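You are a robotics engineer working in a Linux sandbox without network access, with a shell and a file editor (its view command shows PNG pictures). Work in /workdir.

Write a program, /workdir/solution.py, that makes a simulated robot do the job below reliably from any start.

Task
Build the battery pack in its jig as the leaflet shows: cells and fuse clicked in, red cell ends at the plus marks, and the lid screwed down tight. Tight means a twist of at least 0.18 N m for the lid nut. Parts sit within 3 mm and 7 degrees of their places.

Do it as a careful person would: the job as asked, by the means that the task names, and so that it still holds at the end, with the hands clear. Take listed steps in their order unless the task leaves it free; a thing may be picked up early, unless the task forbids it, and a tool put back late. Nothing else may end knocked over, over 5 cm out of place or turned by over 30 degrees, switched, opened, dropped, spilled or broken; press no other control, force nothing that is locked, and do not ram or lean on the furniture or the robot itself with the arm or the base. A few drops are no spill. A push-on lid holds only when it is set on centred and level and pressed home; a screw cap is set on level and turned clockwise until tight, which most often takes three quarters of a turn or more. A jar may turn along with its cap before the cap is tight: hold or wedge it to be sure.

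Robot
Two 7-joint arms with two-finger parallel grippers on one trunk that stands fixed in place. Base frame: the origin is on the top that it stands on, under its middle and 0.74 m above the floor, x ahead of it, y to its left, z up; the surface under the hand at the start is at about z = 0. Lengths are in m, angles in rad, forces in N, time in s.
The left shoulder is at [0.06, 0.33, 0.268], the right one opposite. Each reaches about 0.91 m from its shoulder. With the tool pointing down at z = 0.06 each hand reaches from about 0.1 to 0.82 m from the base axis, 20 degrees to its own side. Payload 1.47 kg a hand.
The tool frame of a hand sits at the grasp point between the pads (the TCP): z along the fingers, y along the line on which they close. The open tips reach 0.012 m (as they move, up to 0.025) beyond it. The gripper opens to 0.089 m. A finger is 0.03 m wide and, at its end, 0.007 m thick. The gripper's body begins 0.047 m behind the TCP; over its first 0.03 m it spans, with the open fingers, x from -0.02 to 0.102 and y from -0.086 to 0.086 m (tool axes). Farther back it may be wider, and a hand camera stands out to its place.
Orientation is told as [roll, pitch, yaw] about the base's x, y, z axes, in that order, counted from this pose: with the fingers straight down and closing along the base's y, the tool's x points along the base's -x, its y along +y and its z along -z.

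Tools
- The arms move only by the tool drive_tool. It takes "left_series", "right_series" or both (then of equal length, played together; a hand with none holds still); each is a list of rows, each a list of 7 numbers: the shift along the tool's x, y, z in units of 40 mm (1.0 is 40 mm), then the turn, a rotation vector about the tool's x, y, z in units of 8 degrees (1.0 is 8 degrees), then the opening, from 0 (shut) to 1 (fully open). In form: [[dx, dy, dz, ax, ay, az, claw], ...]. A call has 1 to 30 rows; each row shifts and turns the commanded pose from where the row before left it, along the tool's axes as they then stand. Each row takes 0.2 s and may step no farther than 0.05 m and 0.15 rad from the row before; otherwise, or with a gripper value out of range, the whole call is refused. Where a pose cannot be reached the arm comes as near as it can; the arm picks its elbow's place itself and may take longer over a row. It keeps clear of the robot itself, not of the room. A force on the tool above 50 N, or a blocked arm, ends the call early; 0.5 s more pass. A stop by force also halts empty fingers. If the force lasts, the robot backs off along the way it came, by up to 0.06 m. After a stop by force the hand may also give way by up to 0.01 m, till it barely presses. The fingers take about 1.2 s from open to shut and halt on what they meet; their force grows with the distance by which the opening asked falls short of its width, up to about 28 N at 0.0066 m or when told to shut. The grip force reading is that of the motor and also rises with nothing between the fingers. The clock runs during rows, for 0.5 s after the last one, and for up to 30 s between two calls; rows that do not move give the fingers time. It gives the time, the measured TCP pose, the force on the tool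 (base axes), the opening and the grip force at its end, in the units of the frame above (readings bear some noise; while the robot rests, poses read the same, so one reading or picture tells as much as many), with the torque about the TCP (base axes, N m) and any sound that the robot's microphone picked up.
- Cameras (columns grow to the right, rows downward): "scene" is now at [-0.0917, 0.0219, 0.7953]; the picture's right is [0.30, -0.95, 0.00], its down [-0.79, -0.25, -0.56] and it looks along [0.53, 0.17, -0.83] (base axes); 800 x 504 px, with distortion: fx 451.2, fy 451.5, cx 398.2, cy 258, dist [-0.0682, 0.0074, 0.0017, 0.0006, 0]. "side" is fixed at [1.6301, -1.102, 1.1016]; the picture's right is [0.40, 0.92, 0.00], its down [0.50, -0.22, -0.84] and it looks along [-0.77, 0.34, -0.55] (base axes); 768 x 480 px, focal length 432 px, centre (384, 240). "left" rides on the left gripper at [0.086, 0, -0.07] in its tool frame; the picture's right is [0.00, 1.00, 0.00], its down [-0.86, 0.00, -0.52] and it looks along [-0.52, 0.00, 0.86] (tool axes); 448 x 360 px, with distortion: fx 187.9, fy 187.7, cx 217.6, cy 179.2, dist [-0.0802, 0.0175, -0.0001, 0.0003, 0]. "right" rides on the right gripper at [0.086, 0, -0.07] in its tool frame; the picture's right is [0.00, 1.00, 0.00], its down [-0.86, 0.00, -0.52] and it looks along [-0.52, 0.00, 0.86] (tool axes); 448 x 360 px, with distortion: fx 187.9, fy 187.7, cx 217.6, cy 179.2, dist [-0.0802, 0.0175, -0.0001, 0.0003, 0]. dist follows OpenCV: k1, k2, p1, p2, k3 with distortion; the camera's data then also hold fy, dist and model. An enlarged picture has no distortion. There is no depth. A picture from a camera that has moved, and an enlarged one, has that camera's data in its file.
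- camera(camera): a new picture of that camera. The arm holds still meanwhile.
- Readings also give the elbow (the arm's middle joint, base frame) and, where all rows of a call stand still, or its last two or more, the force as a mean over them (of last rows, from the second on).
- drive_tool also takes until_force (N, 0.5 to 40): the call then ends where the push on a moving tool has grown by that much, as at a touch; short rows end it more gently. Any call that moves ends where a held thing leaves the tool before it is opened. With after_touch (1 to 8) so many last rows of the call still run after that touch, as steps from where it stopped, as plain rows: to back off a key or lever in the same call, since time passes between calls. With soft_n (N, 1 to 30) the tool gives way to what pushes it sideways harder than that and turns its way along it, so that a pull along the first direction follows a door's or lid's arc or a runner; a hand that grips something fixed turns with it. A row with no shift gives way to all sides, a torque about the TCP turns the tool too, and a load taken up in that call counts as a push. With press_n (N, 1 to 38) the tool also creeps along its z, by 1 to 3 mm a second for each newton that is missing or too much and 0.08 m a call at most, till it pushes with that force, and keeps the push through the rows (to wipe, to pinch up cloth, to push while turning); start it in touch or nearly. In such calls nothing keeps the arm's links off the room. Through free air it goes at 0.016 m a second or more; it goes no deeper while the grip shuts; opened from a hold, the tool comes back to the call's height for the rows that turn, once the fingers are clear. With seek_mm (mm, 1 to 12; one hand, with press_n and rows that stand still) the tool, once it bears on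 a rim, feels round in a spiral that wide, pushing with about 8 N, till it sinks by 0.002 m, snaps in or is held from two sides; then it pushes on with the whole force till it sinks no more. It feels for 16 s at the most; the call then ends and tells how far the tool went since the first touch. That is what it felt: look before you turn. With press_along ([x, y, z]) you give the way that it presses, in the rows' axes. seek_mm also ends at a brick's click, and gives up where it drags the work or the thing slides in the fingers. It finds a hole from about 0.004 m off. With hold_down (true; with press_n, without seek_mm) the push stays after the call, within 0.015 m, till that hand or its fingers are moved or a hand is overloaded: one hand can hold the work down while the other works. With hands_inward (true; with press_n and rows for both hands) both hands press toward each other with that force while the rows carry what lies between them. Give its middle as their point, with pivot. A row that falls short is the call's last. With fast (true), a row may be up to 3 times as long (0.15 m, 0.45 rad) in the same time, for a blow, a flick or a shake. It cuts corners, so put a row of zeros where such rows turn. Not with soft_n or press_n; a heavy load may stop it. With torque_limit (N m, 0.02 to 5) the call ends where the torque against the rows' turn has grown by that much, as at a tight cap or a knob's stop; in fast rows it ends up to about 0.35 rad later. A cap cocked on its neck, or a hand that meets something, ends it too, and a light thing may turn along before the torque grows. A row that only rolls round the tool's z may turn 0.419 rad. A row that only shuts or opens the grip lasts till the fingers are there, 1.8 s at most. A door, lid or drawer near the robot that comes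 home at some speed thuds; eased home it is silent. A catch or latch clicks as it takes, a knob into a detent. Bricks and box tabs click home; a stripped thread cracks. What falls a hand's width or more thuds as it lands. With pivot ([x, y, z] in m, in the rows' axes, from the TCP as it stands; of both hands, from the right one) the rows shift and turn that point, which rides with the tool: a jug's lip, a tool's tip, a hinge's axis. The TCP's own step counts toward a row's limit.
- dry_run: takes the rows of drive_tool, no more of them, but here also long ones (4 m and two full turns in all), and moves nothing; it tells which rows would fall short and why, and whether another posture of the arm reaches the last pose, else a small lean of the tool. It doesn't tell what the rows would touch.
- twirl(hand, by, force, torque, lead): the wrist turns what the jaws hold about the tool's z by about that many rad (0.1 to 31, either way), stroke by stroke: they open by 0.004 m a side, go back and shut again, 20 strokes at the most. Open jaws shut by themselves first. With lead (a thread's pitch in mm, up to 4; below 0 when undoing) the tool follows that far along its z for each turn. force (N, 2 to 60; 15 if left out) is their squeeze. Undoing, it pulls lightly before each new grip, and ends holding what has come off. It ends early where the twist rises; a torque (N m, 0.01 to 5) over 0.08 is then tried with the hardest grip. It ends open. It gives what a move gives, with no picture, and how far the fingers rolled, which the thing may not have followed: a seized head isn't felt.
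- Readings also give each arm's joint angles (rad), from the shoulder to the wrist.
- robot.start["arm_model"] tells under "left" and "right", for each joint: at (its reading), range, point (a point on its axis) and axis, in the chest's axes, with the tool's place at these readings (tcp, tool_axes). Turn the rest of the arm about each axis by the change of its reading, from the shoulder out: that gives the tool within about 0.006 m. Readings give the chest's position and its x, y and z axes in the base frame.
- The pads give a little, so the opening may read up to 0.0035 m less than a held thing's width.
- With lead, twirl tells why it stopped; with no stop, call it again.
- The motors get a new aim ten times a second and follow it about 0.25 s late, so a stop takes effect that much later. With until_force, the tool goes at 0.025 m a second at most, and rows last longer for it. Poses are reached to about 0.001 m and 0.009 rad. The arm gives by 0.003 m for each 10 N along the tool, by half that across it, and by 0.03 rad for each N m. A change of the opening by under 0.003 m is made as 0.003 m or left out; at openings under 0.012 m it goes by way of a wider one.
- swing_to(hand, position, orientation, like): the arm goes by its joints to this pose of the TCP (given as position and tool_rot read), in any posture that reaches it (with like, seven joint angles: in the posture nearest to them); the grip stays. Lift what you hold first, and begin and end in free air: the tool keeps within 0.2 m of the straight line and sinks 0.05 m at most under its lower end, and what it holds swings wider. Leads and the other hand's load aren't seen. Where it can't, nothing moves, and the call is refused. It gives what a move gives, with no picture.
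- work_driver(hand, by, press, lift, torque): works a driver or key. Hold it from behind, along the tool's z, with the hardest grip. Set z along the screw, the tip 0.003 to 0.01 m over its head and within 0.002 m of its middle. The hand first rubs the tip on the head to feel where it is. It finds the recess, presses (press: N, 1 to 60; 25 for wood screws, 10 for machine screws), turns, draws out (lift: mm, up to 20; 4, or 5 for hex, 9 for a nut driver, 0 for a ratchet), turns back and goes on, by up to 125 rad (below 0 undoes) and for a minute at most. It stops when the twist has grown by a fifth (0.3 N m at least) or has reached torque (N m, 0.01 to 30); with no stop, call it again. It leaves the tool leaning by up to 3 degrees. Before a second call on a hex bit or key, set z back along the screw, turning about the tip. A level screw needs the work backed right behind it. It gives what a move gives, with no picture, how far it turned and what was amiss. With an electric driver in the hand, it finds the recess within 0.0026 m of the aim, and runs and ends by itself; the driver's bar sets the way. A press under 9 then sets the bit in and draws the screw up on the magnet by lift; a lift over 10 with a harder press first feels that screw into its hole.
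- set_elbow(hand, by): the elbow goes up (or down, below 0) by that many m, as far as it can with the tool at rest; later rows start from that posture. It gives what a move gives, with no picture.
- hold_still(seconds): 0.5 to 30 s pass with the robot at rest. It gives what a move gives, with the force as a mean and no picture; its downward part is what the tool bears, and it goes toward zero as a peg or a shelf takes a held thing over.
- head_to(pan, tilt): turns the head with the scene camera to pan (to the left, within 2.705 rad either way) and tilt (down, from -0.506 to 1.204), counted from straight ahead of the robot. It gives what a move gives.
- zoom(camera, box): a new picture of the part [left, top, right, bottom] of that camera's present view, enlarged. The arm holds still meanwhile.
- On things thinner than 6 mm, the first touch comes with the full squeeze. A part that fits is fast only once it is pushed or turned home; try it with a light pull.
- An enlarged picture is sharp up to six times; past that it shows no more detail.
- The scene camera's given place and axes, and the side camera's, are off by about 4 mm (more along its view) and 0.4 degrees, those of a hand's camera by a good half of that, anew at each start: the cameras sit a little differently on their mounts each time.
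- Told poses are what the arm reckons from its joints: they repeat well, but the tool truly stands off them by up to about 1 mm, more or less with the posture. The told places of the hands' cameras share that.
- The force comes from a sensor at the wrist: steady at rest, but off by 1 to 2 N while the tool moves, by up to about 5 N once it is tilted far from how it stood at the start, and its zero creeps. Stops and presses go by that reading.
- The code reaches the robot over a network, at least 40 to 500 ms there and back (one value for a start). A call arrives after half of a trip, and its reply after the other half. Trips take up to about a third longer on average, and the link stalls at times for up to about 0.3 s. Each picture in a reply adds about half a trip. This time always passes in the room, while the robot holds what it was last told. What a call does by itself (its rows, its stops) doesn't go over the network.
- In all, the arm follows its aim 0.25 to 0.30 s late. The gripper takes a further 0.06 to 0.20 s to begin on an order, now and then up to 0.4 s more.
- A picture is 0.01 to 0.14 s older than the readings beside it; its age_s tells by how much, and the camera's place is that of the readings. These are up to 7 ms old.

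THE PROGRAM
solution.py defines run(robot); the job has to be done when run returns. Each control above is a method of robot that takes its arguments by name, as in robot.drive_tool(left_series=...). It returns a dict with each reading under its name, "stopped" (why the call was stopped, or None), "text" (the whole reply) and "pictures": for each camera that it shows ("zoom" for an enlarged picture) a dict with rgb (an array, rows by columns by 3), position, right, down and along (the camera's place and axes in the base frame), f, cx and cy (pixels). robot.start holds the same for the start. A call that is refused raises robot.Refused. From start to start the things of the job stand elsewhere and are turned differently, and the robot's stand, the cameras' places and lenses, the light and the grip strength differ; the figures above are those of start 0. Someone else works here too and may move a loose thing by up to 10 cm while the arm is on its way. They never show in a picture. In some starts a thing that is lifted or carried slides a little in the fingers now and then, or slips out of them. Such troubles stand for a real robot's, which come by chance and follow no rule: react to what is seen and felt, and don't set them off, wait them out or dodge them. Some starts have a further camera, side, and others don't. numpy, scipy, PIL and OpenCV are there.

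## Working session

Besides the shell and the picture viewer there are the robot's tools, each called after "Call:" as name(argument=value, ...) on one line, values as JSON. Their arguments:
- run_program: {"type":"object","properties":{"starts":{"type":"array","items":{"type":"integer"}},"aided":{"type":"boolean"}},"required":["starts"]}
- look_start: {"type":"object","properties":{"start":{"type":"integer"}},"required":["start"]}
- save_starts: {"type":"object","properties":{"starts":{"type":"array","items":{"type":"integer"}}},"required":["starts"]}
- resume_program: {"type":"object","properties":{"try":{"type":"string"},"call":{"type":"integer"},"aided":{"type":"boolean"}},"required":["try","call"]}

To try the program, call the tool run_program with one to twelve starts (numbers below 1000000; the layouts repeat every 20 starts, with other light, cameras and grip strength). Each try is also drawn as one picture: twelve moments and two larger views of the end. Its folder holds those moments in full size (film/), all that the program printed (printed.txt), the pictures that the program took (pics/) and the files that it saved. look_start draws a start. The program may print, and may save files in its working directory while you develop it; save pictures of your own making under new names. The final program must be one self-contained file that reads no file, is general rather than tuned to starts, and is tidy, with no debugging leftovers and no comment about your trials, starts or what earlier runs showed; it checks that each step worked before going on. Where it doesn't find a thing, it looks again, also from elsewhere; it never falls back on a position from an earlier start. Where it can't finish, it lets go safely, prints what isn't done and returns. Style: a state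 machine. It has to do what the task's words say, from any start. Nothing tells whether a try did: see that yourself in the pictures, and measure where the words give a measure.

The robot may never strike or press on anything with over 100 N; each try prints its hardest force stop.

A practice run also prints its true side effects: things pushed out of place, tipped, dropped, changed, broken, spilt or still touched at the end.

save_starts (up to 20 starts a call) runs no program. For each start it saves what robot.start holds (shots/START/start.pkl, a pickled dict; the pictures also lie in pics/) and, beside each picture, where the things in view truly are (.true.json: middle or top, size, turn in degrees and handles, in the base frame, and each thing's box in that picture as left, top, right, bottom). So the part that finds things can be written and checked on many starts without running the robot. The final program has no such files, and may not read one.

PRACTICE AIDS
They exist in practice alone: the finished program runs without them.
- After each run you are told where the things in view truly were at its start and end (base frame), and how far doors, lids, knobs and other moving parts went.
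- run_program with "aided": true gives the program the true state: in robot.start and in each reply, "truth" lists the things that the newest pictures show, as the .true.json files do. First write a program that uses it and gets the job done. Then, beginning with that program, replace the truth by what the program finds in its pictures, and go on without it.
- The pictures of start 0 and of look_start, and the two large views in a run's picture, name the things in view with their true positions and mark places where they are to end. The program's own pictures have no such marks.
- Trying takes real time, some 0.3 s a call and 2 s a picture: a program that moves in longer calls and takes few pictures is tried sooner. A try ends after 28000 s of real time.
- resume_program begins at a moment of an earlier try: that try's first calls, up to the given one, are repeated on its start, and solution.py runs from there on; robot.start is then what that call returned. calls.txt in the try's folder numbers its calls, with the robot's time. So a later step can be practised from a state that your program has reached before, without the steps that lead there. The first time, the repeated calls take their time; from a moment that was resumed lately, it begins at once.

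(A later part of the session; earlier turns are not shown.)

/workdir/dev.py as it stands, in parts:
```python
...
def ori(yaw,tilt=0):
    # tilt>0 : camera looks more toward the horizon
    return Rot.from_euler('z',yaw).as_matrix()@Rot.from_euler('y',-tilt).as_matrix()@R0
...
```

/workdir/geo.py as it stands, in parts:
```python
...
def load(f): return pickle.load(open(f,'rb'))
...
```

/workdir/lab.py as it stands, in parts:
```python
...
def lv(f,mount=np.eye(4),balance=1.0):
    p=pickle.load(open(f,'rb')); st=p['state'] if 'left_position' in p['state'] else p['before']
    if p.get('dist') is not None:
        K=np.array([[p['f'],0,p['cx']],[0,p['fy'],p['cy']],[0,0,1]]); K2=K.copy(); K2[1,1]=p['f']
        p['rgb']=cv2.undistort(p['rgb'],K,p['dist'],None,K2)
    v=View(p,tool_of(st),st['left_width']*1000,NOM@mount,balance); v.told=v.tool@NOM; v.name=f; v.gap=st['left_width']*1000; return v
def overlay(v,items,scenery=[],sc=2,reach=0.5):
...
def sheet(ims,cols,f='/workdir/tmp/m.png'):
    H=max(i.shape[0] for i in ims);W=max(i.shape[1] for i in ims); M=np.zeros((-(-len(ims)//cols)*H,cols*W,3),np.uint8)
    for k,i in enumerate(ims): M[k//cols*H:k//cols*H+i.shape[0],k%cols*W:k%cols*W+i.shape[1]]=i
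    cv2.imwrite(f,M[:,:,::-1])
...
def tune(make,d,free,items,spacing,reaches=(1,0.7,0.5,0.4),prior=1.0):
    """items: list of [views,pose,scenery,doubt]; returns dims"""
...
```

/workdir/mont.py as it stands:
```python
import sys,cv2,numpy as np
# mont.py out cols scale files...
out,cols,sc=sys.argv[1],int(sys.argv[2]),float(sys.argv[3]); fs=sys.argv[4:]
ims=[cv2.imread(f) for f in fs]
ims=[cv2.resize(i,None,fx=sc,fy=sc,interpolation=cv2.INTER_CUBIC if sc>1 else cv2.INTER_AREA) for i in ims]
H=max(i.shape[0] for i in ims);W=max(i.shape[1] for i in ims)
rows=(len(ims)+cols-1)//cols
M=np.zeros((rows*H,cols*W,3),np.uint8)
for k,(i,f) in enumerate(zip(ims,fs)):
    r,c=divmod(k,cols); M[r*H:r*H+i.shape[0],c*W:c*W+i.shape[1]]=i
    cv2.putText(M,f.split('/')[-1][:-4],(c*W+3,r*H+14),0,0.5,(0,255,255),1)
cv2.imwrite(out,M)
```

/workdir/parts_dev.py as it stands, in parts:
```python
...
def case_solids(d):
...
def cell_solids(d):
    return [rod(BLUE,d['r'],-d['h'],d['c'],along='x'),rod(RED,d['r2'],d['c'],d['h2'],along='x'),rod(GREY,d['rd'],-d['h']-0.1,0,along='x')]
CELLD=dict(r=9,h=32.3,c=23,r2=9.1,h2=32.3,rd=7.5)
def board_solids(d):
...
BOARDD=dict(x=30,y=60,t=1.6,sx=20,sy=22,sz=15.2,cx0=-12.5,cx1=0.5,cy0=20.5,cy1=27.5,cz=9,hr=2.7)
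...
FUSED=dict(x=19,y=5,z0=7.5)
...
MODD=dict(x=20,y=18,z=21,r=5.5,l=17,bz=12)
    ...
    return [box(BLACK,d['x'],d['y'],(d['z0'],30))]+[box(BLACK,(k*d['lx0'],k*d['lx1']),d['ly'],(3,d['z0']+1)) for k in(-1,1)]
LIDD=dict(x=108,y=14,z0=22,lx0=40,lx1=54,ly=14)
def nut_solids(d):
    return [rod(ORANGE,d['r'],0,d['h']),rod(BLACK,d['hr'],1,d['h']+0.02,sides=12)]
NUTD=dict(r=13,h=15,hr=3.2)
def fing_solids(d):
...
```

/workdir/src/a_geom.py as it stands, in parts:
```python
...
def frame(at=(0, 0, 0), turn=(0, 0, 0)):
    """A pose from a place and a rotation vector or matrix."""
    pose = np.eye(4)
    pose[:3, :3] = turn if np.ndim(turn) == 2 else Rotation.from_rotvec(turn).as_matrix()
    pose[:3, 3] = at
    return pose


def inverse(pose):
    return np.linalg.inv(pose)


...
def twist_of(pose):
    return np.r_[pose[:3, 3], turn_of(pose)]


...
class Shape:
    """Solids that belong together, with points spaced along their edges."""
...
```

View /workdir/tmp/m.png

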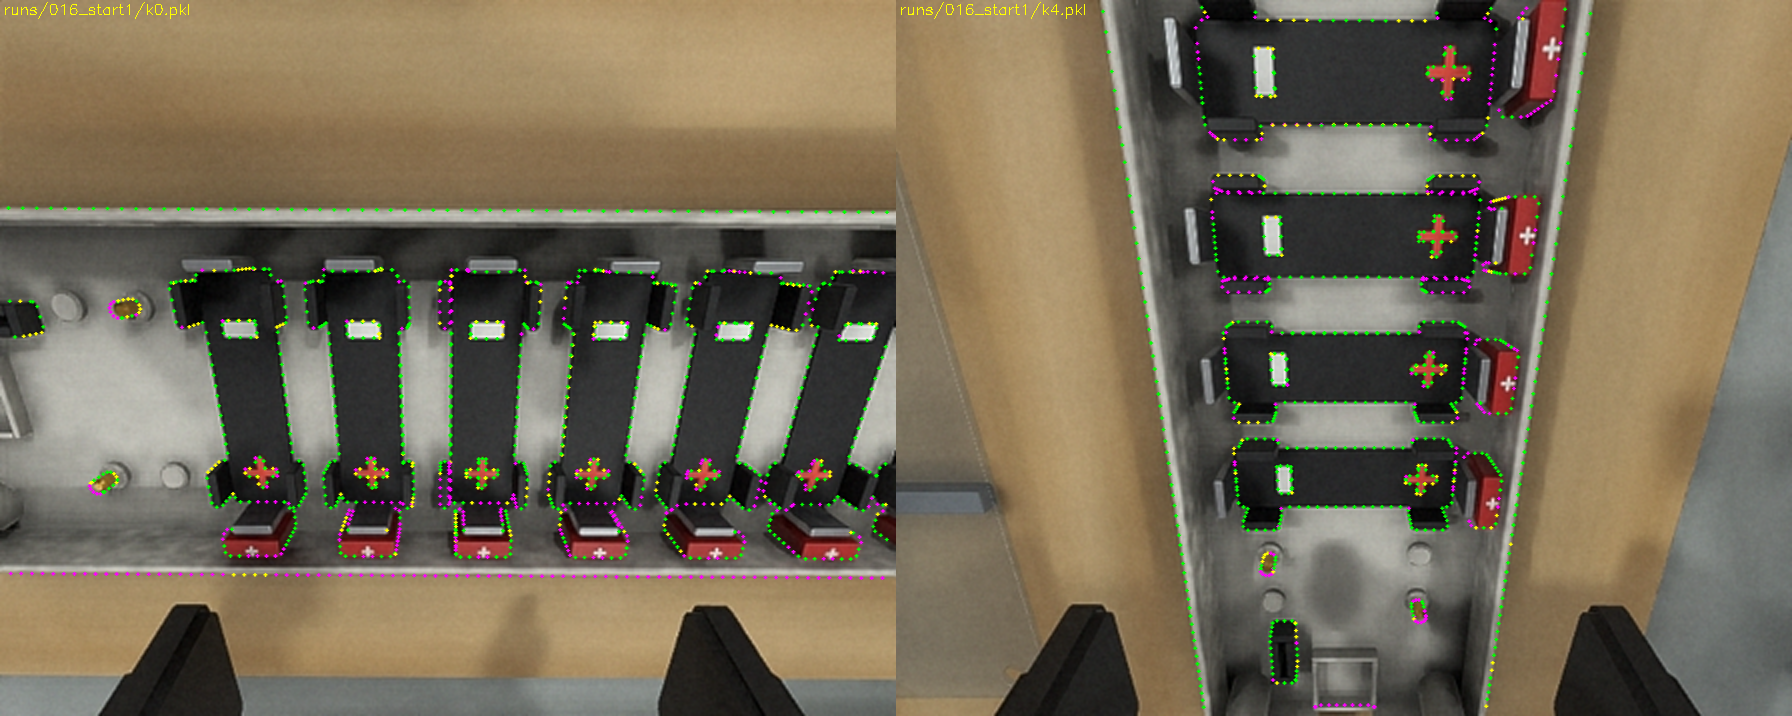

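```bash
cd /workdir && cat > t6.py <<'EOF'
from parts_dev import *
cd=pickle.load(open('tmp/cd2.pkl','rb')); fd,mounts=pickle.load(open('tmp/fd.pkl','rb'))
for k in('stop','mz','btop','ctop','ktop'): cd[k]+=0.6
CS=Shape(case_solids(cd),3)
RZ=lambda a:(0,0,a)
nest=dict(board=frame((232.2,105.3,15.3)),fuse=frame((167.3,105.3,9.7)),mod=frame((217.1,185.2,8.4)),lid=frame((487.3,300.3,16.3)))
for k,sg in enumerate('+--+-++-'): nest[f'cell{k}']=frame((747.3,75.3+37*k,17.3),RZ(PI if sg=='+' else 0))
for k,n in enumerate([(242.3,265.3),(242.3,330.3),(180.3,265.3),(180.3,330.3)]): nest[f'nut{k}']=frame((*n,8.3))
out={}; ims=[]
for name,make,d,free,n9 in(('cell',cell_solids,CELLD,['r','h','c','r2','rd'],[]),('board',board_solids,BOARDD,['t','sx','sy','sz','cx0','cx1','cy0','cy1','cz','hr','x'],['00','01','03','06','07']),
   ('fuse',fuse_solids,FUSED,['x','y','z0'],['00','03','06']),('mod',mod_solids,MODD,['x','y','r','l','bz'],['01','02','03','04','06','07']),('lid',lid_solids,LIDD,['x','y','z0','lx0','lx1','ly'],[]),('nut',nut_solids,NUTD,['r','h','hr'],['01','04','06'])):
    items=[]; sh=Shape(make(d),1.5)
    for s in range(1,7):
        for key in nest:
            if not key.startswith(name): continue
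            v=lv(f'runs/016_start{s}/out/{key}_0hov.pkl',mounts[s]); dbt=np.array((2,2,.4,.01,.01,.03))
            p,sc=fit(sh,nest[key],[v],[],dbt,(3,1.5,.7))
            if sc>0.3: items.append([[v],p,[],dbt])
    if name=='lid': fs=sorted(glob.glob('runs/009_start0/out/handle*.pkl'))
    else: fs=[f'runs/009_start0/out/{name}_{n}.pkl' for n in n9]
    for f in fs:
        v=lv(f); dbt=np.array((3,3,2,.01,.01,.03)); p,sc=fit(sh,nest[name if name!='nut' else 'nut0'],[v],[],dbt,(4,3,1.5,.7))
        if sc>0.3: items.append([[v],p,[],dbt])
    print(name,len(items),end=' ')
    out[name]=tune(make,d,free,items,1.5,(1.5,1,.7,.5,.4))
    sh=Shape(make(out[name]),1.5)
    ims+=[overlay(it[0][0],[(sh,it[1])],sc=1) for it in (items[0],items[-1])]
pickle.dump(out,open('tmp/pd.pkl','wb')); pickle.dump(cd,open('tmp/cd3.pkl','wb'))
sheet(ims,4)
EOF
time python3 t6.py
```

```text
cell 47 r=8.75 h=31.24 c=22.98 r2=8.77 rd=8.71 | med 0.087
board 11 t=1.83 sx=20.06 sy=22.17 sz=14.84 cx0=-12.51 cx1=0.53 cy0=20.70 cy1=27.58 cz=8.62 hr=3.07 x=29.76 | med 0.059
fuse 9 x=18.16 y=4.30 z0=8.15 | med 0.111
mod 12 x=19.33 y=18.94 r=6.01 l=16.71 bz=12.78 | med 0.09
lid 11 x=108.49? y=13.36 z0=23.57 lx0=39.79? lx1=55.54 ly=13.20 | med 0.046
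nut 27 r=13.64 h=9.96 hr=3.20 | med 0.057
real	0m5.199s
user	0m5.152s
sys	0m0.197s
```

View /workdir/tmp/m.png

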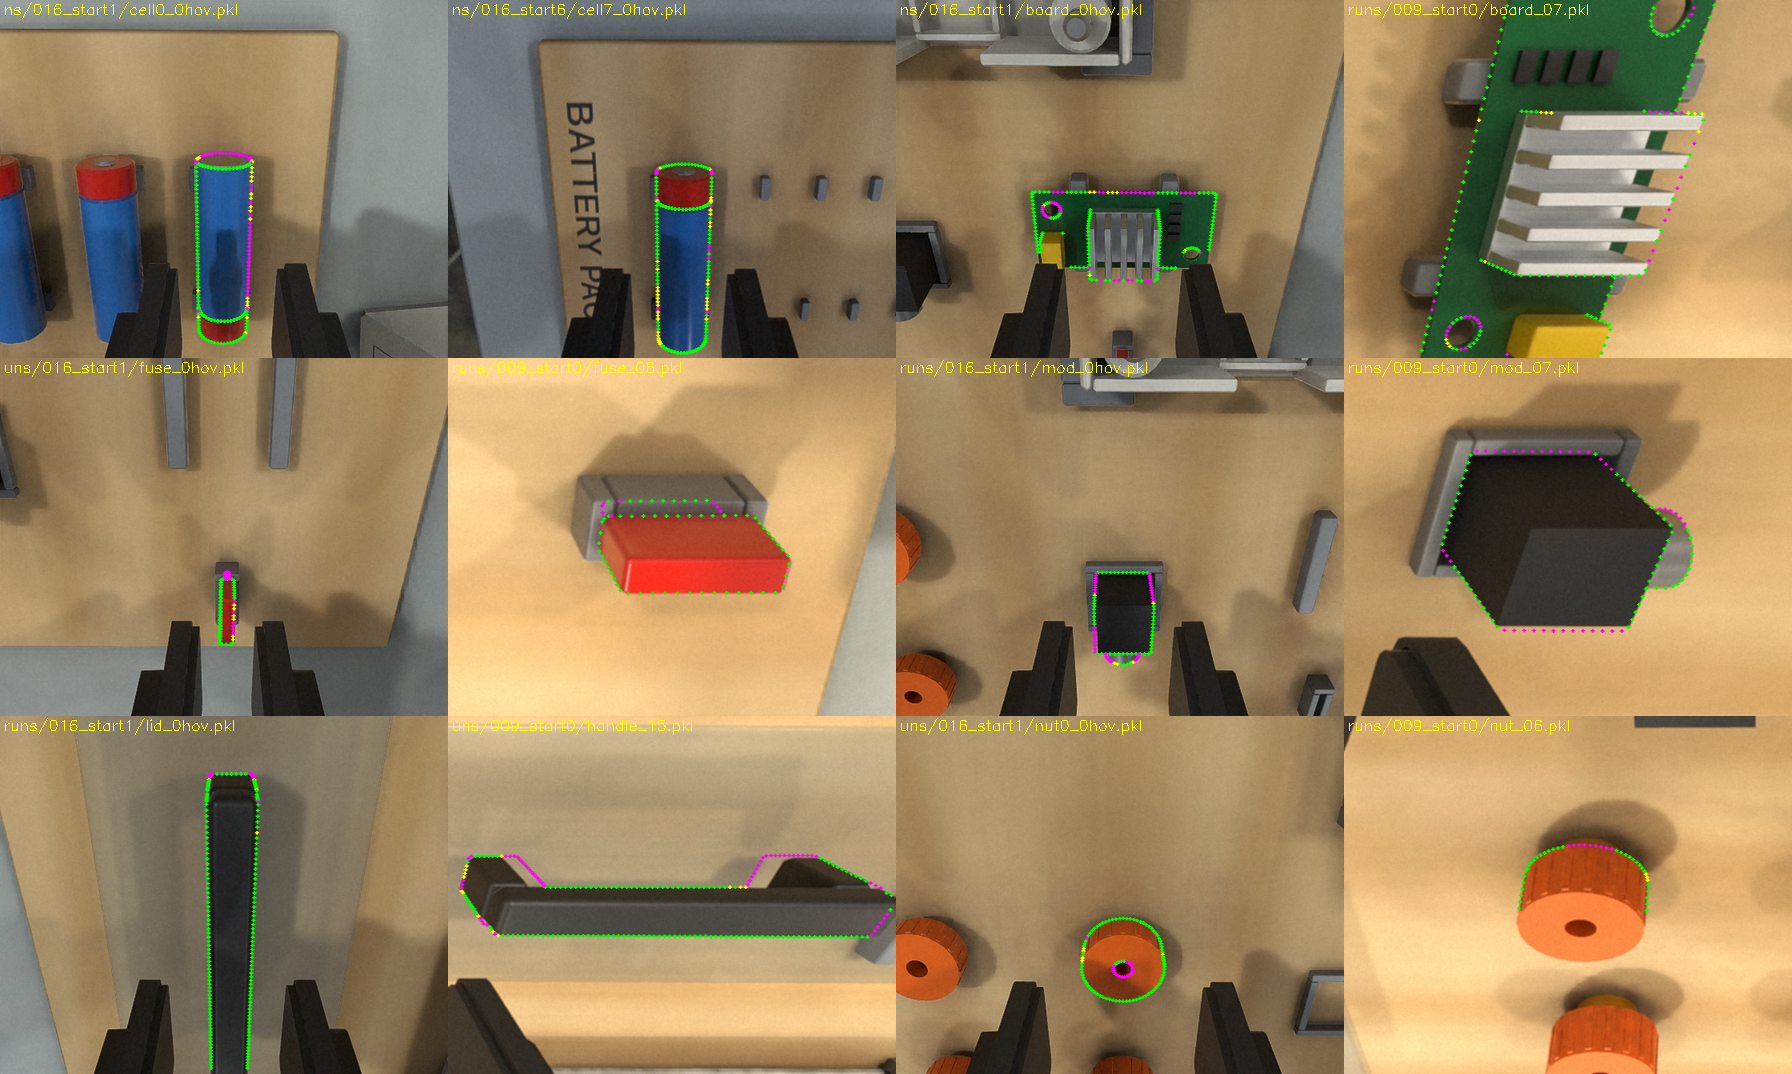

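```bash
cd /workdir && python3 - <<'EOF'
import re
s=open('parts_dev.py').read()
s=s.replace("""    return [rod(ORANGE,d['r'],0,d['h']),rod(BLACK,d['hr'],1,d['h']+0.02,sides=12)]
NUTD=dict(r=13,h=15,hr=3.2)""","""    return [rod(ORANGE,d['r'],d['z0'],15),rod(BLACK,d['hr'],6,15.02,sides=12)]
NUTD=dict(r=13,z0=4,hr=3.2)""").replace("lx0=40,lx1=54","lx0=44,lx1=54").replace("CELLD=dict(r=9,h=32.3,c=23,r2=9.1,h2=32.3,rd=7.5)","CELLD=dict(r=8.8,h=31.8,c=22.4,r2=8.8,h2=31.7,rd=8.7)")
open('parts_dev.py','w').write(s)
s=open('t6.py').read()
s=s.replace("['r','h','hr']","['r','z0','hr']").replace("['x','y','r','l','bz']","['r','l','bz']").replace("['x','y','z0','lx0','lx1','ly']","['x','y','z0','lx0','lx1','ly']").replace("['r','h','c','r2','rd']","['r','h','c','r2']").replace("rod(GREY,d['rd']","rod(GREY,d['r']-0.05")
s=s.replace("    ims+=","    print(np.array([it[1][:3,3]-min(nest.values(),key=lambda n:np.linalg.norm(n[:3,3]-it[1][:3,3]))[:3,3] for it in items]).mean(0))\n    if name=='cell': print([np.median([it[1][0,3] for it in items if it[1][0,0]*k>0]) for k in(1,-1)])\n    ims+=")
open('t6.py','w').write(s)
EOF
sed -i "s/rod(GREY,d\['rd'\]/rod(GREY,d['r']-0.05/" parts_dev.py; python3 t6.py; python3 mont.py tmp/a.png 4 1.0 runs/016_start3/out/{cell1,cell4,lid,nut1}_{1held,2wide,3near,4done}.png
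```

```text
cell 47 r=8.73 h=31.60 c=22.41 r2=8.75 | med 0.085
[-0.29  0.71 -0.27]
[np.float64(746.6609983929177), np.float64(747.4560870329403)]
board 11 t=1.83 sx=20.06 sy=22.17 sz=14.84 cx0=-12.51 cx1=0.53 cy0=20.70 cy1=27.58 cz=8.62 hr=3.07 x=29.76 | med 0.059
[-0.66 -0.48 -1.1 ]
fuse 9 x=18.16 y=4.30 z0=8.15 | med 0.111
[ 0.07 -0.52 -0.44]
mod 12 r=5.67 l=17.26 bz=12.41 | med 0.113
[-0.81 -0.1  -0.61]
lid 11 x=107.21? y=13.36 z0=24.53 lx0=44.80 lx1=54.59 ly=13.21 | med 0.042
[-0.65 -0.8  -2.18]
nut 27 r=13.14 z0=5.26 hr=3.16 | med 0.057
[-0.66 -0.37 -0.77]
```

View /workdir/tmp/a.png

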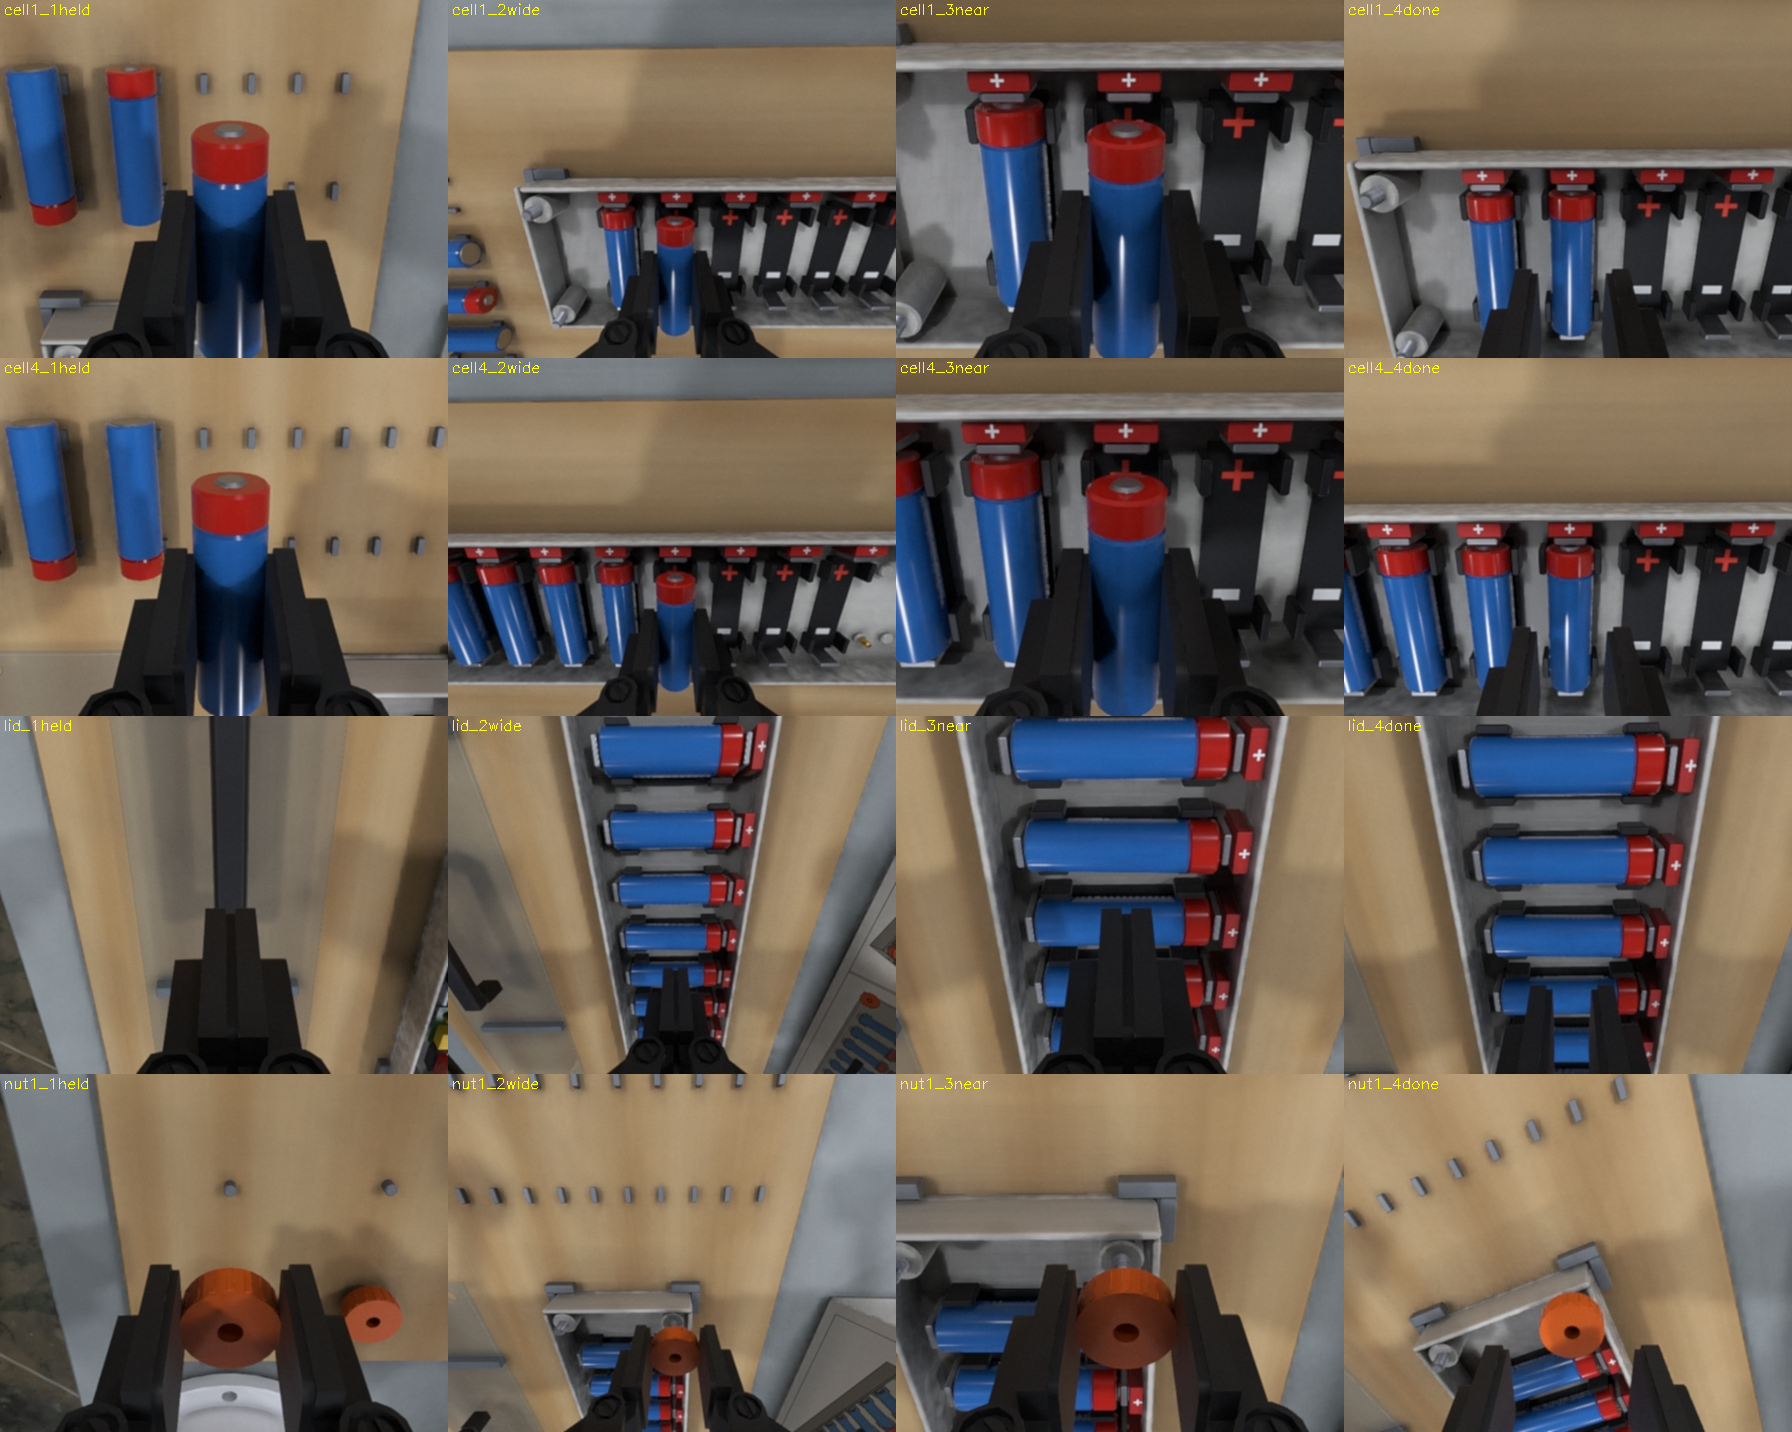

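```bash
cd /workdir && cat > t7.py <<'EOF'
from parts_dev import *
cd=pickle.load(open('tmp/cd3.pkl','rb')); fd,mounts=pickle.load(open('tmp/fd.pkl','rb')); pd=pickle.load(open('tmp/pd.pkl','rb'))
MK=dict(cell=cell_solids,board=board_solids,fuse=fuse_solids,mod=mod_solids,lid=lid_solids,nut=nut_solids)
SH={k:Shape(m(pd[k]),1.0) for k,m in MK.items()}
from dev import ori
def hold(key):
    n=key.rstrip('0123456789')
    if n=='cell': k=int(key[4]); tilt=-.15; P=(0,0,-6); R=frame(turn=(0,0,PI if '+--+-++-'[k]=='+' else 0))
    else:
        R=np.eye(4); tilt=.2 if key in('nut2','nut3') else 0
        P=dict(board=(0,0,15.2-7),fuse=(4.5,0,20-7),mod=(9,0,15.2),lid=(0,0,18),nut=(0,0,6))[n]
    T=ori(-PI,tilt); tool=frame(np.array(P)-25*T[:,2],T)
    return n,inverse(tool)@R,R
keys=[f'cell{k}' for k in range(8)]+['board','fuse','mod','lid']+[f'nut{k}' for k in range(4)]
if __name__=='__main__':
  for s in range(1,7):
    print('start',s)
    for key in keys:
        n,h,R=hold(key); o=[]
        for t in('1held','3near'):
            v=lv(f'runs/016_start{s}/out/{key}_{t}.pkl',mounts[s])
            if v.gap<2: o.append('dropped'); break
            d=np.array((3,.5,2,.01,.1,.02))
            p,sc=fit(SH[n],v.tool@h,[v],[],d,(4,2,1,.5))
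            tw=twist_of(R@inverse(v.tool@h)@p@inverse(R))
            o.append('%5.1f %4.1f %4.1f p%4.1f y%4.1f s%.2f'%(*tw[:3],np.degrees(tw[4]),np.degrees(tw[5]),sc))
        print('  %-6s'%key,' | '.join(o))
EOF
time python3 t7.py
```

```text
start 1
  cell0   -1.4 -0.0 -1.6 p 2.6 y-0.1 s0.72 |  -1.1  0.2 -1.2 p 2.0 y-0.0 s0.67
  cell1   -1.2  0.1 -0.1 p 0.1 y-0.3 s0.80 |  -1.2  0.2 -0.2 p-0.1 y-0.4 s0.67
  cell2   -1.4  0.0  0.7 p 0.8 y-0.1 s0.86 |  -1.3  0.2  0.7 p 0.8 y-0.5 s0.69
  cell3    0.6  0.0 -0.4 p-1.1 y-0.0 s0.02 |  -1.9  0.2  0.8 p 2.4 y-0.2 s0.12
  cell4   -1.4  0.0  0.8 p 0.8 y-0.2 s0.84 |  -1.2  0.2  1.6 p 1.5 y-0.6 s0.63
  cell5   -1.8 -0.0 -0.9 p 1.4 y 0.1 s0.72 |  -1.8  0.1 -1.1 p 2.2 y 0.2 s0.57
  cell6   -2.2  0.0 -0.9 p 1.5 y 0.1 s0.82 |  -2.3  0.1 -1.2 p 2.4 y 0.1 s0.58
  cell7    0.4  0.0  0.6 p 0.7 y-0.1 s0.82 |   0.3  0.2  0.2 p 0.4 y-0.3 s0.67
  board   -0.9 -0.0 -1.0 p 0.2 y-0.2 s0.80 |  -1.1  0.1 -1.0 p 0.7 y-0.2 s0.64
  fuse     0.7 -0.1 -1.0 p-1.2 y-0.5 s0.64 |   0.8  0.9 -0.7 p-0.4 y 0.5 s0.55
  mod     -1.1  0.0  0.7 p13.9 y-0.0 s0.66 |  -3.1 -0.1 -3.2 p 3.7 y-0.6 s0.85
  lid     -0.1  0.1  0.7 p-0.5 y-0.1 s0.91 |  -2.0 -0.3 -6.0 p-0.7 y-0.0 s0.74
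  nut0    -0.9  0.0 -0.9 p 0.3 y 0.0 s0.82 |  -1.0  0.0 -0.9 p 0.6 y-0.1 s0.74
  nut1    -1.3  0.0 -1.1 p 0.7 y 0.1 s0.70 |  -1.6  0.0  0.8 p-2.1 y 0.0 s0.70
  nut2    -1.1  0.0 -1.5 p 0.8 y 0.0 s0.74 |  -0.6 -0.1 -0.9 p-2.8 y 0.1 s0.68
  nut3    -1.3 -0.0 -1.8 p 0.9 y-0.0 s0.74 |  -1.4 -0.0 -1.8 p 0.9 y 0.0 s0.74
start 2
  cell0   -1.0  0.2 -1.0 p 1.8 y-0.4 s0.71 |   0.0  0.3  0.3 p 0.7 y 0.0 s0.62
  cell1   -1.7  0.4 -0.6 p-0.1 y-0.5 s0.76 |   0.1  0.3  2.1 p-0.9 y-0.1 s0.57
  cell2  dropped
  cell3   -1.2  0.4 -1.4 p 1.7 y-0.2 s0.68 |  -1.2  0.3 -1.1 p 0.0 y-0.3 s0.55
  cell4   -1.2  0.3 -0.7 p 0.3 y-0.3 s0.81 |   1.4  0.1  2.7 p-2.0 y-0.3 s0.59
  cell5   -1.1  0.3 -1.3 p 1.9 y-0.3 s0.63 |  -0.3  0.3 -0.4 p 1.4 y-0.2 s0.56
  cell6   -1.3  0.3 -1.4 p 2.0 y-0.1 s0.63 |  -0.5  0.4 -0.4 p 1.4 y 0.1 s0.56
  cell7   -1.1  0.4  0.4 p 0.4 y-0.2 s0.82 |  -0.4  0.1  0.7 p-0.9 y 0.6 s0.60
  board   -1.0  0.2 -1.8 p-0.3 y-0.3 s0.79 |  -0.9  0.2 -1.5 p 1.6 y-0.3 s0.67
  fuse     0.9  1.1 -1.0 p-3.8 y-0.6 s0.53 |   0.5 -0.2 -0.5 p 0.0 y-0.2 s0.24
  mod     -3.0  0.4 -2.2 p 9.6 y-0.7 s0.67 |  -3.7  0.4 -3.9 p 3.9 y 0.2 s0.92
  lid      0.2  0.1 -2.5 p-1.4 y-0.3 s0.93 |  -1.4 -0.2 -6.1 p 5.0 y 0.6 s0.73
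  nut0    -1.2  0.2 -2.0 p-0.4 y 0.1 s0.84 |  -1.8  0.3 -2.5 p 1.3 y 0.0 s0.73
  nut1    -1.7  0.3 -1.7 p 1.3 y 0.2 s0.74 |  -1.9  0.3 -1.9 p 1.9 y 0.0 s0.74
  nut2    -2.5  0.3 -1.8 p 1.0 y 0.1 s0.74 |  -2.5  0.3 -1.7 p 1.6 y-0.2 s0.73
  nut3    -2.1  0.3 -1.8 p 0.5 y-0.0 s0.74 |  -2.4  0.3 -1.9 p 1.0 y-0.1 s0.74
start 3
  cell0   -2.0 -0.1 -1.9 p 2.1 y 0.1 s0.77 |  -0.4 -0.1  0.4 p 0.2 y-0.2 s0.61
  cell1   -2.2 -0.0 -1.0 p 1.2 y-0.1 s0.90 |  -0.2 -0.0  1.6 p-0.8 y 0.1 s0.57
  cell2   -1.7 -0.0 -1.3 p 1.0 y 0.0 s0.90 |   0.5 -0.0  1.6 p-1.2 y 0.0 s0.60
  cell3   -2.0 -0.1 -1.4 p 2.4 y 0.2 s0.73 |  -0.6 -0.1  0.5 p 0.9 y-0.0 s0.58
  cell4   -0.3 -0.1 -0.7 p 0.9 y-0.2 s0.83 |  -0.1 -0.2  0.7 p-2.0 y-0.2 s0.63
  cell5   -0.8 -0.0 -2.1 p 2.1 y 0.2 s0.71 |   1.6 -0.1  1.1 p-0.6 y-0.1 s0.62
  cell6   -1.8  0.0 -2.9 p 2.0 y-0.0 s0.80 |   0.3 -0.1 -0.1 p-0.3 y-0.5 s0.61
  cell7   -1.1 -0.1 -0.9 p 0.8 y 0.0 s0.92 |  -0.6  0.1 -0.4 p 0.4 y 0.2 s0.68
  board   -0.6 -0.1 -0.2 p 0.4 y-0.1 s0.80 |  -0.9 -0.0 -0.3 p 1.7 y-0.1 s0.63
  fuse     1.1 -1.4 -0.9 p-1.4 y-0.3 s0.62 |   2.1 -0.1  2.5 p 5.1 y 0.0 s0.33
  mod     -2.2 -0.1  0.6 p11.9 y 0.1 s0.65 |  -3.6 -0.1 -2.2 p 4.1 y-0.0 s0.93
  lid    dropped
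  nut0    -1.7 -0.1 -0.6 p 0.6 y 0.0 s0.81 |  -1.9 -0.1 -0.7 p 1.4 y-0.1 s0.74
  nut1    -2.4 -0.1 -0.5 p 1.0 y-0.0 s0.74 |  -2.3 -0.1 -0.3 p 1.3 y-0.1 s0.51
  nut2    -2.7 -0.1 -1.0 p 1.1 y-0.0 s0.74 |  -3.1 -0.1 -1.2 p 2.4 y-0.1 s0.74
  nut3    -2.1 -0.1 -0.7 p 1.1 y-0.0 s0.74 |  -2.2 -0.1 -0.7 p 1.3 y 0.1 s0.74
start 4
  cell0   -2.0 -0.1 -1.6 p 2.1 y-0.1 s0.78 |  -2.0  0.1 -1.7 p 2.5 y 0.2 s0.70
  cell1   -1.1  0.1  0.5 p 0.5 y-0.2 s0.80 |   2.0 -0.1  3.2 p-3.8 y 0.2 s0.60
  cell2   -0.5 -0.0  0.7 p 0.8 y-0.1 s0.81 |  -0.6  0.0  0.7 p 0.5 y-0.4 s0.63
  cell3   -1.6 -0.0 -0.8 p 2.1 y-0.1 s0.69 |  -1.2  0.1 -0.4 p 2.0 y 0.1 s0.65
  cell4   -1.4 -0.0  0.7 p 0.5 y-0.2 s0.80 |  -1.4  0.1  1.2 p 1.4 y-0.6 s0.69
  cell5   -0.9 -0.0 -0.7 p 1.9 y 0.1 s0.71 |  -0.5  0.0 -0.2 p 1.9 y 0.1 s0.66
  cell6   -0.0 -0.0 -1.4 p 1.7 y 0.1 s0.77 |   0.2  0.0 -1.3 p 2.1 y 0.2 s0.64
  cell7    0.2 -0.0  1.0 p 0.8 y-0.1 s0.82 |  -0.2 -0.0  0.4 p 1.1 y-0.2 s0.62
  board   -0.8 -0.1 -0.3 p 0.2 y-0.1 s0.80 |  -0.8 -0.0 -0.4 p 0.6 y-0.0 s0.69
  fuse     0.5 -1.1  0.2 p-1.8 y-1.7 s0.36 |   0.8 -0.1  3.0 p 5.5 y-0.1 s0.35
  mod     -2.0 -0.1  1.2 p13.1 y-0.5 s0.67 |  -3.8 -0.0 -2.3 p 3.8 y 0.0 s0.86
  lid      0.2 -0.0  1.2 p-0.1 y-0.1 s0.92 |  -0.8 -0.2 -7.0 p-0.3 y-0.1 s0.77
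  nut0    -1.5 -0.1 -0.8 p 0.7 y 0.1 s0.78 |  -1.4 -0.1 -0.8 p 0.7 y-0.0 s0.74
  nut1    -1.6 -0.1 -1.0 p 1.1 y 0.1 s0.66 |  -1.4 -0.0 -0.5 p-2.0 y-0.2 s0.74
  nut2    -1.3 -0.1 -0.5 p 0.9 y 0.1 s0.74 |  -0.6 -0.0  0.7 p-2.8 y 0.1 s0.64
  nut3    -1.8 -0.1 -1.2 p 1.2 y 0.0 s0.74 |  -1.6 -0.1 -1.1 p 0.9 y 0.1 s0.74
start 5
  cell0   -1.0 -0.1 -0.5 p 1.7 y 0.2 s0.81 |  -0.9  0.1 -0.2 p 1.9 y 0.4 s0.72
  cell1   -1.2 -0.0  0.4 p 0.6 y 0.4 s0.86 |   0.4 -0.0  2.5 p-1.0 y 0.2 s0.61
  cell2   -0.9  0.0  0.4 p 0.4 y 0.2 s0.83 | dropped
  cell3   -1.8  0.0 -1.4 p 1.9 y 0.3 s0.75 |  -0.9  0.0 -0.3 p 1.1 y 0.4 s0.60
  cell4   -0.7  0.1 -0.1 p 0.5 y 0.0 s0.85 |   0.5 -0.0  1.4 p-0.6 y 0.2 s0.63
  cell5   -1.0  0.0 -1.5 p 2.1 y 0.3 s0.74 |  -0.1  0.1 -0.4 p 1.4 y 0.5 s0.67
  cell6   -1.5  0.1 -0.9 p 1.7 y 0.4 s0.79 |  -1.0  0.0 -0.4 p 1.6 y 0.3 s0.64
  cell7  dropped
  board   -0.0 -0.1 -1.2 p-0.3 y 0.3 s0.80 |   0.1 -0.1 -1.0 p-0.4 y 0.3 s0.74
  fuse     2.5  1.0  0.8 p-3.9 y 3.2 s0.50 |  -1.1  0.0  0.6 p-0.7 y 0.1 s0.19
  mod     -1.6  0.1  0.9 p11.3 y 0.2 s0.66 |  -2.9  0.0 -1.9 p 4.2 y 0.1 s0.94
  lid      1.5 -0.1  0.0 p-0.4 y 0.2 s0.91 |   0.6 -0.0 -4.4 p-1.3 y 0.2 s0.66
  nut0    -1.0  0.0 -1.6 p 0.4 y 0.0 s0.80 |  -1.2  0.0 -1.7 p 1.2 y-0.1 s0.72
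  nut1    -0.5  0.0 -1.3 p 0.9 y 0.0 s0.74 |   0.1  0.1 -0.7 p-2.0 y-0.1 s0.74
  nut2    -0.8  0.0 -1.3 p 0.8 y-0.1 s0.74 |  -0.7  0.1 -0.8 p-0.9 y-0.0 s0.73
  nut3    -1.0  0.0 -1.9 p 0.7 y 0.0 s0.74 |  -1.1  0.0 -1.9 p 1.0 y-0.1 s0.74
start 6
  cell0   -1.3 -0.0 -1.2 p 2.0 y-0.1 s0.78 |  -1.0  0.1 -0.9 p 2.1 y-0.0 s0.67
  cell1   -1.8  0.0  0.0 p 0.5 y-0.2 s0.80 |  -0.7  0.4  2.4 p 1.6 y-0.9 s0.72
  cell2   -2.0  0.2 -0.1 p 0.5 y-0.4 s0.77 |   1.5  0.0  0.6 p-7.8 y-0.0 s0.59
  cell3   -2.9  0.0 -1.2 p 1.9 y-0.2 s0.70 |  -2.6  0.1 -0.6 p 2.3 y-0.1 s0.61
  cell4  dropped
  cell5   -1.1 -0.0 -1.1 p 1.6 y-0.1 s0.69 |  -0.8  0.1 -0.9 p 2.1 y-0.1 s0.65
  cell6   -1.5  0.0 -1.0 p 1.7 y-0.1 s0.76 |  -1.1  0.1 -0.8 p 2.1 y 0.0 s0.60
  cell7   -0.8  0.0  0.8 p 1.2 y-0.2 s0.89 |  -0.8  0.2  1.1 p 1.3 y-0.6 s0.75
  board   -0.8 -0.0 -1.6 p 0.1 y-0.1 s0.79 |  -0.2 -0.2 -0.7 p 0.9 y-0.2 s0.65
  fuse     1.4 -1.0  0.7 p-2.9 y-2.5 s0.46 |   0.6  0.1  2.3 p 4.8 y-0.1 s0.38
  mod     -1.2 -0.0 -2.2 p-9.9 y-0.2 s0.82 |  -4.1 -0.2 -3.0 p 4.3 y-0.5 s0.88
  lid    dropped
  nut0    -0.6  0.0 -1.2 p 0.7 y-0.0 s0.74 |  -0.7  0.0 -1.2 p 1.1 y-0.1 s0.74
  nut1    -1.6  0.1 -0.9 p 0.6 y-0.1 s0.70 |  -1.7  0.0 -0.5 p 0.8 y-0.2 s0.43
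  nut2    -1.2  0.0 -1.1 p 0.8 y 0.0 s0.74 |  -1.7  0.1 -1.4 p 1.8 y 0.1 s0.67
  nut3    -1.2  0.0 -1.6 p 1.2 y-0.1 s0.74 |  -1.2  0.0 -1.6 p 1.1 y-0.0 s0.74
real	0m4.972s
user	0m4.857s
sys	0m0.176s
```

```bash
cd /workdir && cat > t8.py <<'EOF'
from lab import *
rows=[]
for s in (1,2,3,4,5,6):
    r=[]
    for k in range(8):
        for t in('1held','3near'):
            im=cv2.imread(f'runs/016_start{s}/out/cell{k}_{t}.png')[90:360,170:280]; r.append(im)
        r.append(np.full((270,4,3),255,np.uint8))
    rows.append(np.hstack(r))
cv2.imwrite('tmp/m.png',np.vstack(rows))
EOF
python3 t8.py
```

```text
Traceback (most recent call last):
  File "/workdir/t8.py", line 9, in <module>
    rows.append(np.hstack(r))
                ~~~~~~~~~^^^
ValueError: all the input array dimensions except for the concatenation axis must match exactly, but along dimension 0, the array at index 0 has size 268 and the array at index 2 has size 270
```

View /workdir/tmp/m.png

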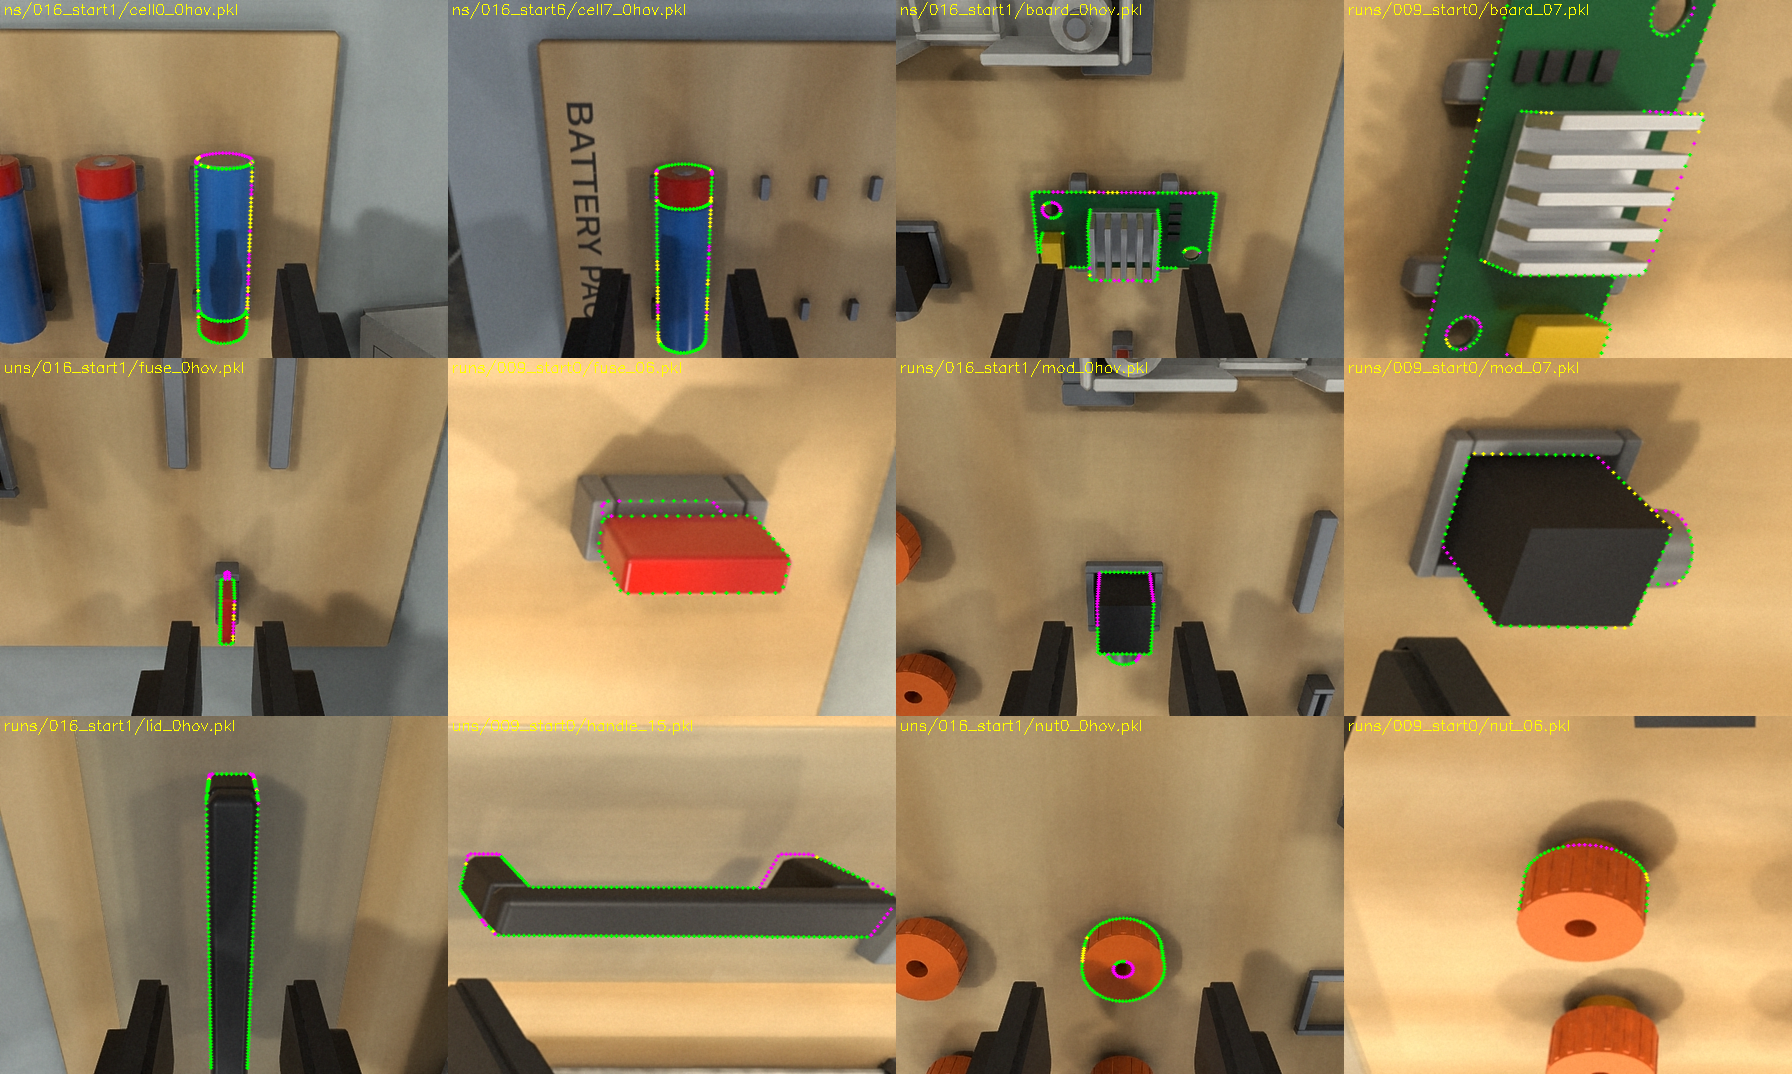

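```bash
cd /workdir && sed -i 's/\[90:360,/[88:358,/' t8.py && python3 t8.py
```

```text
(no output)
```

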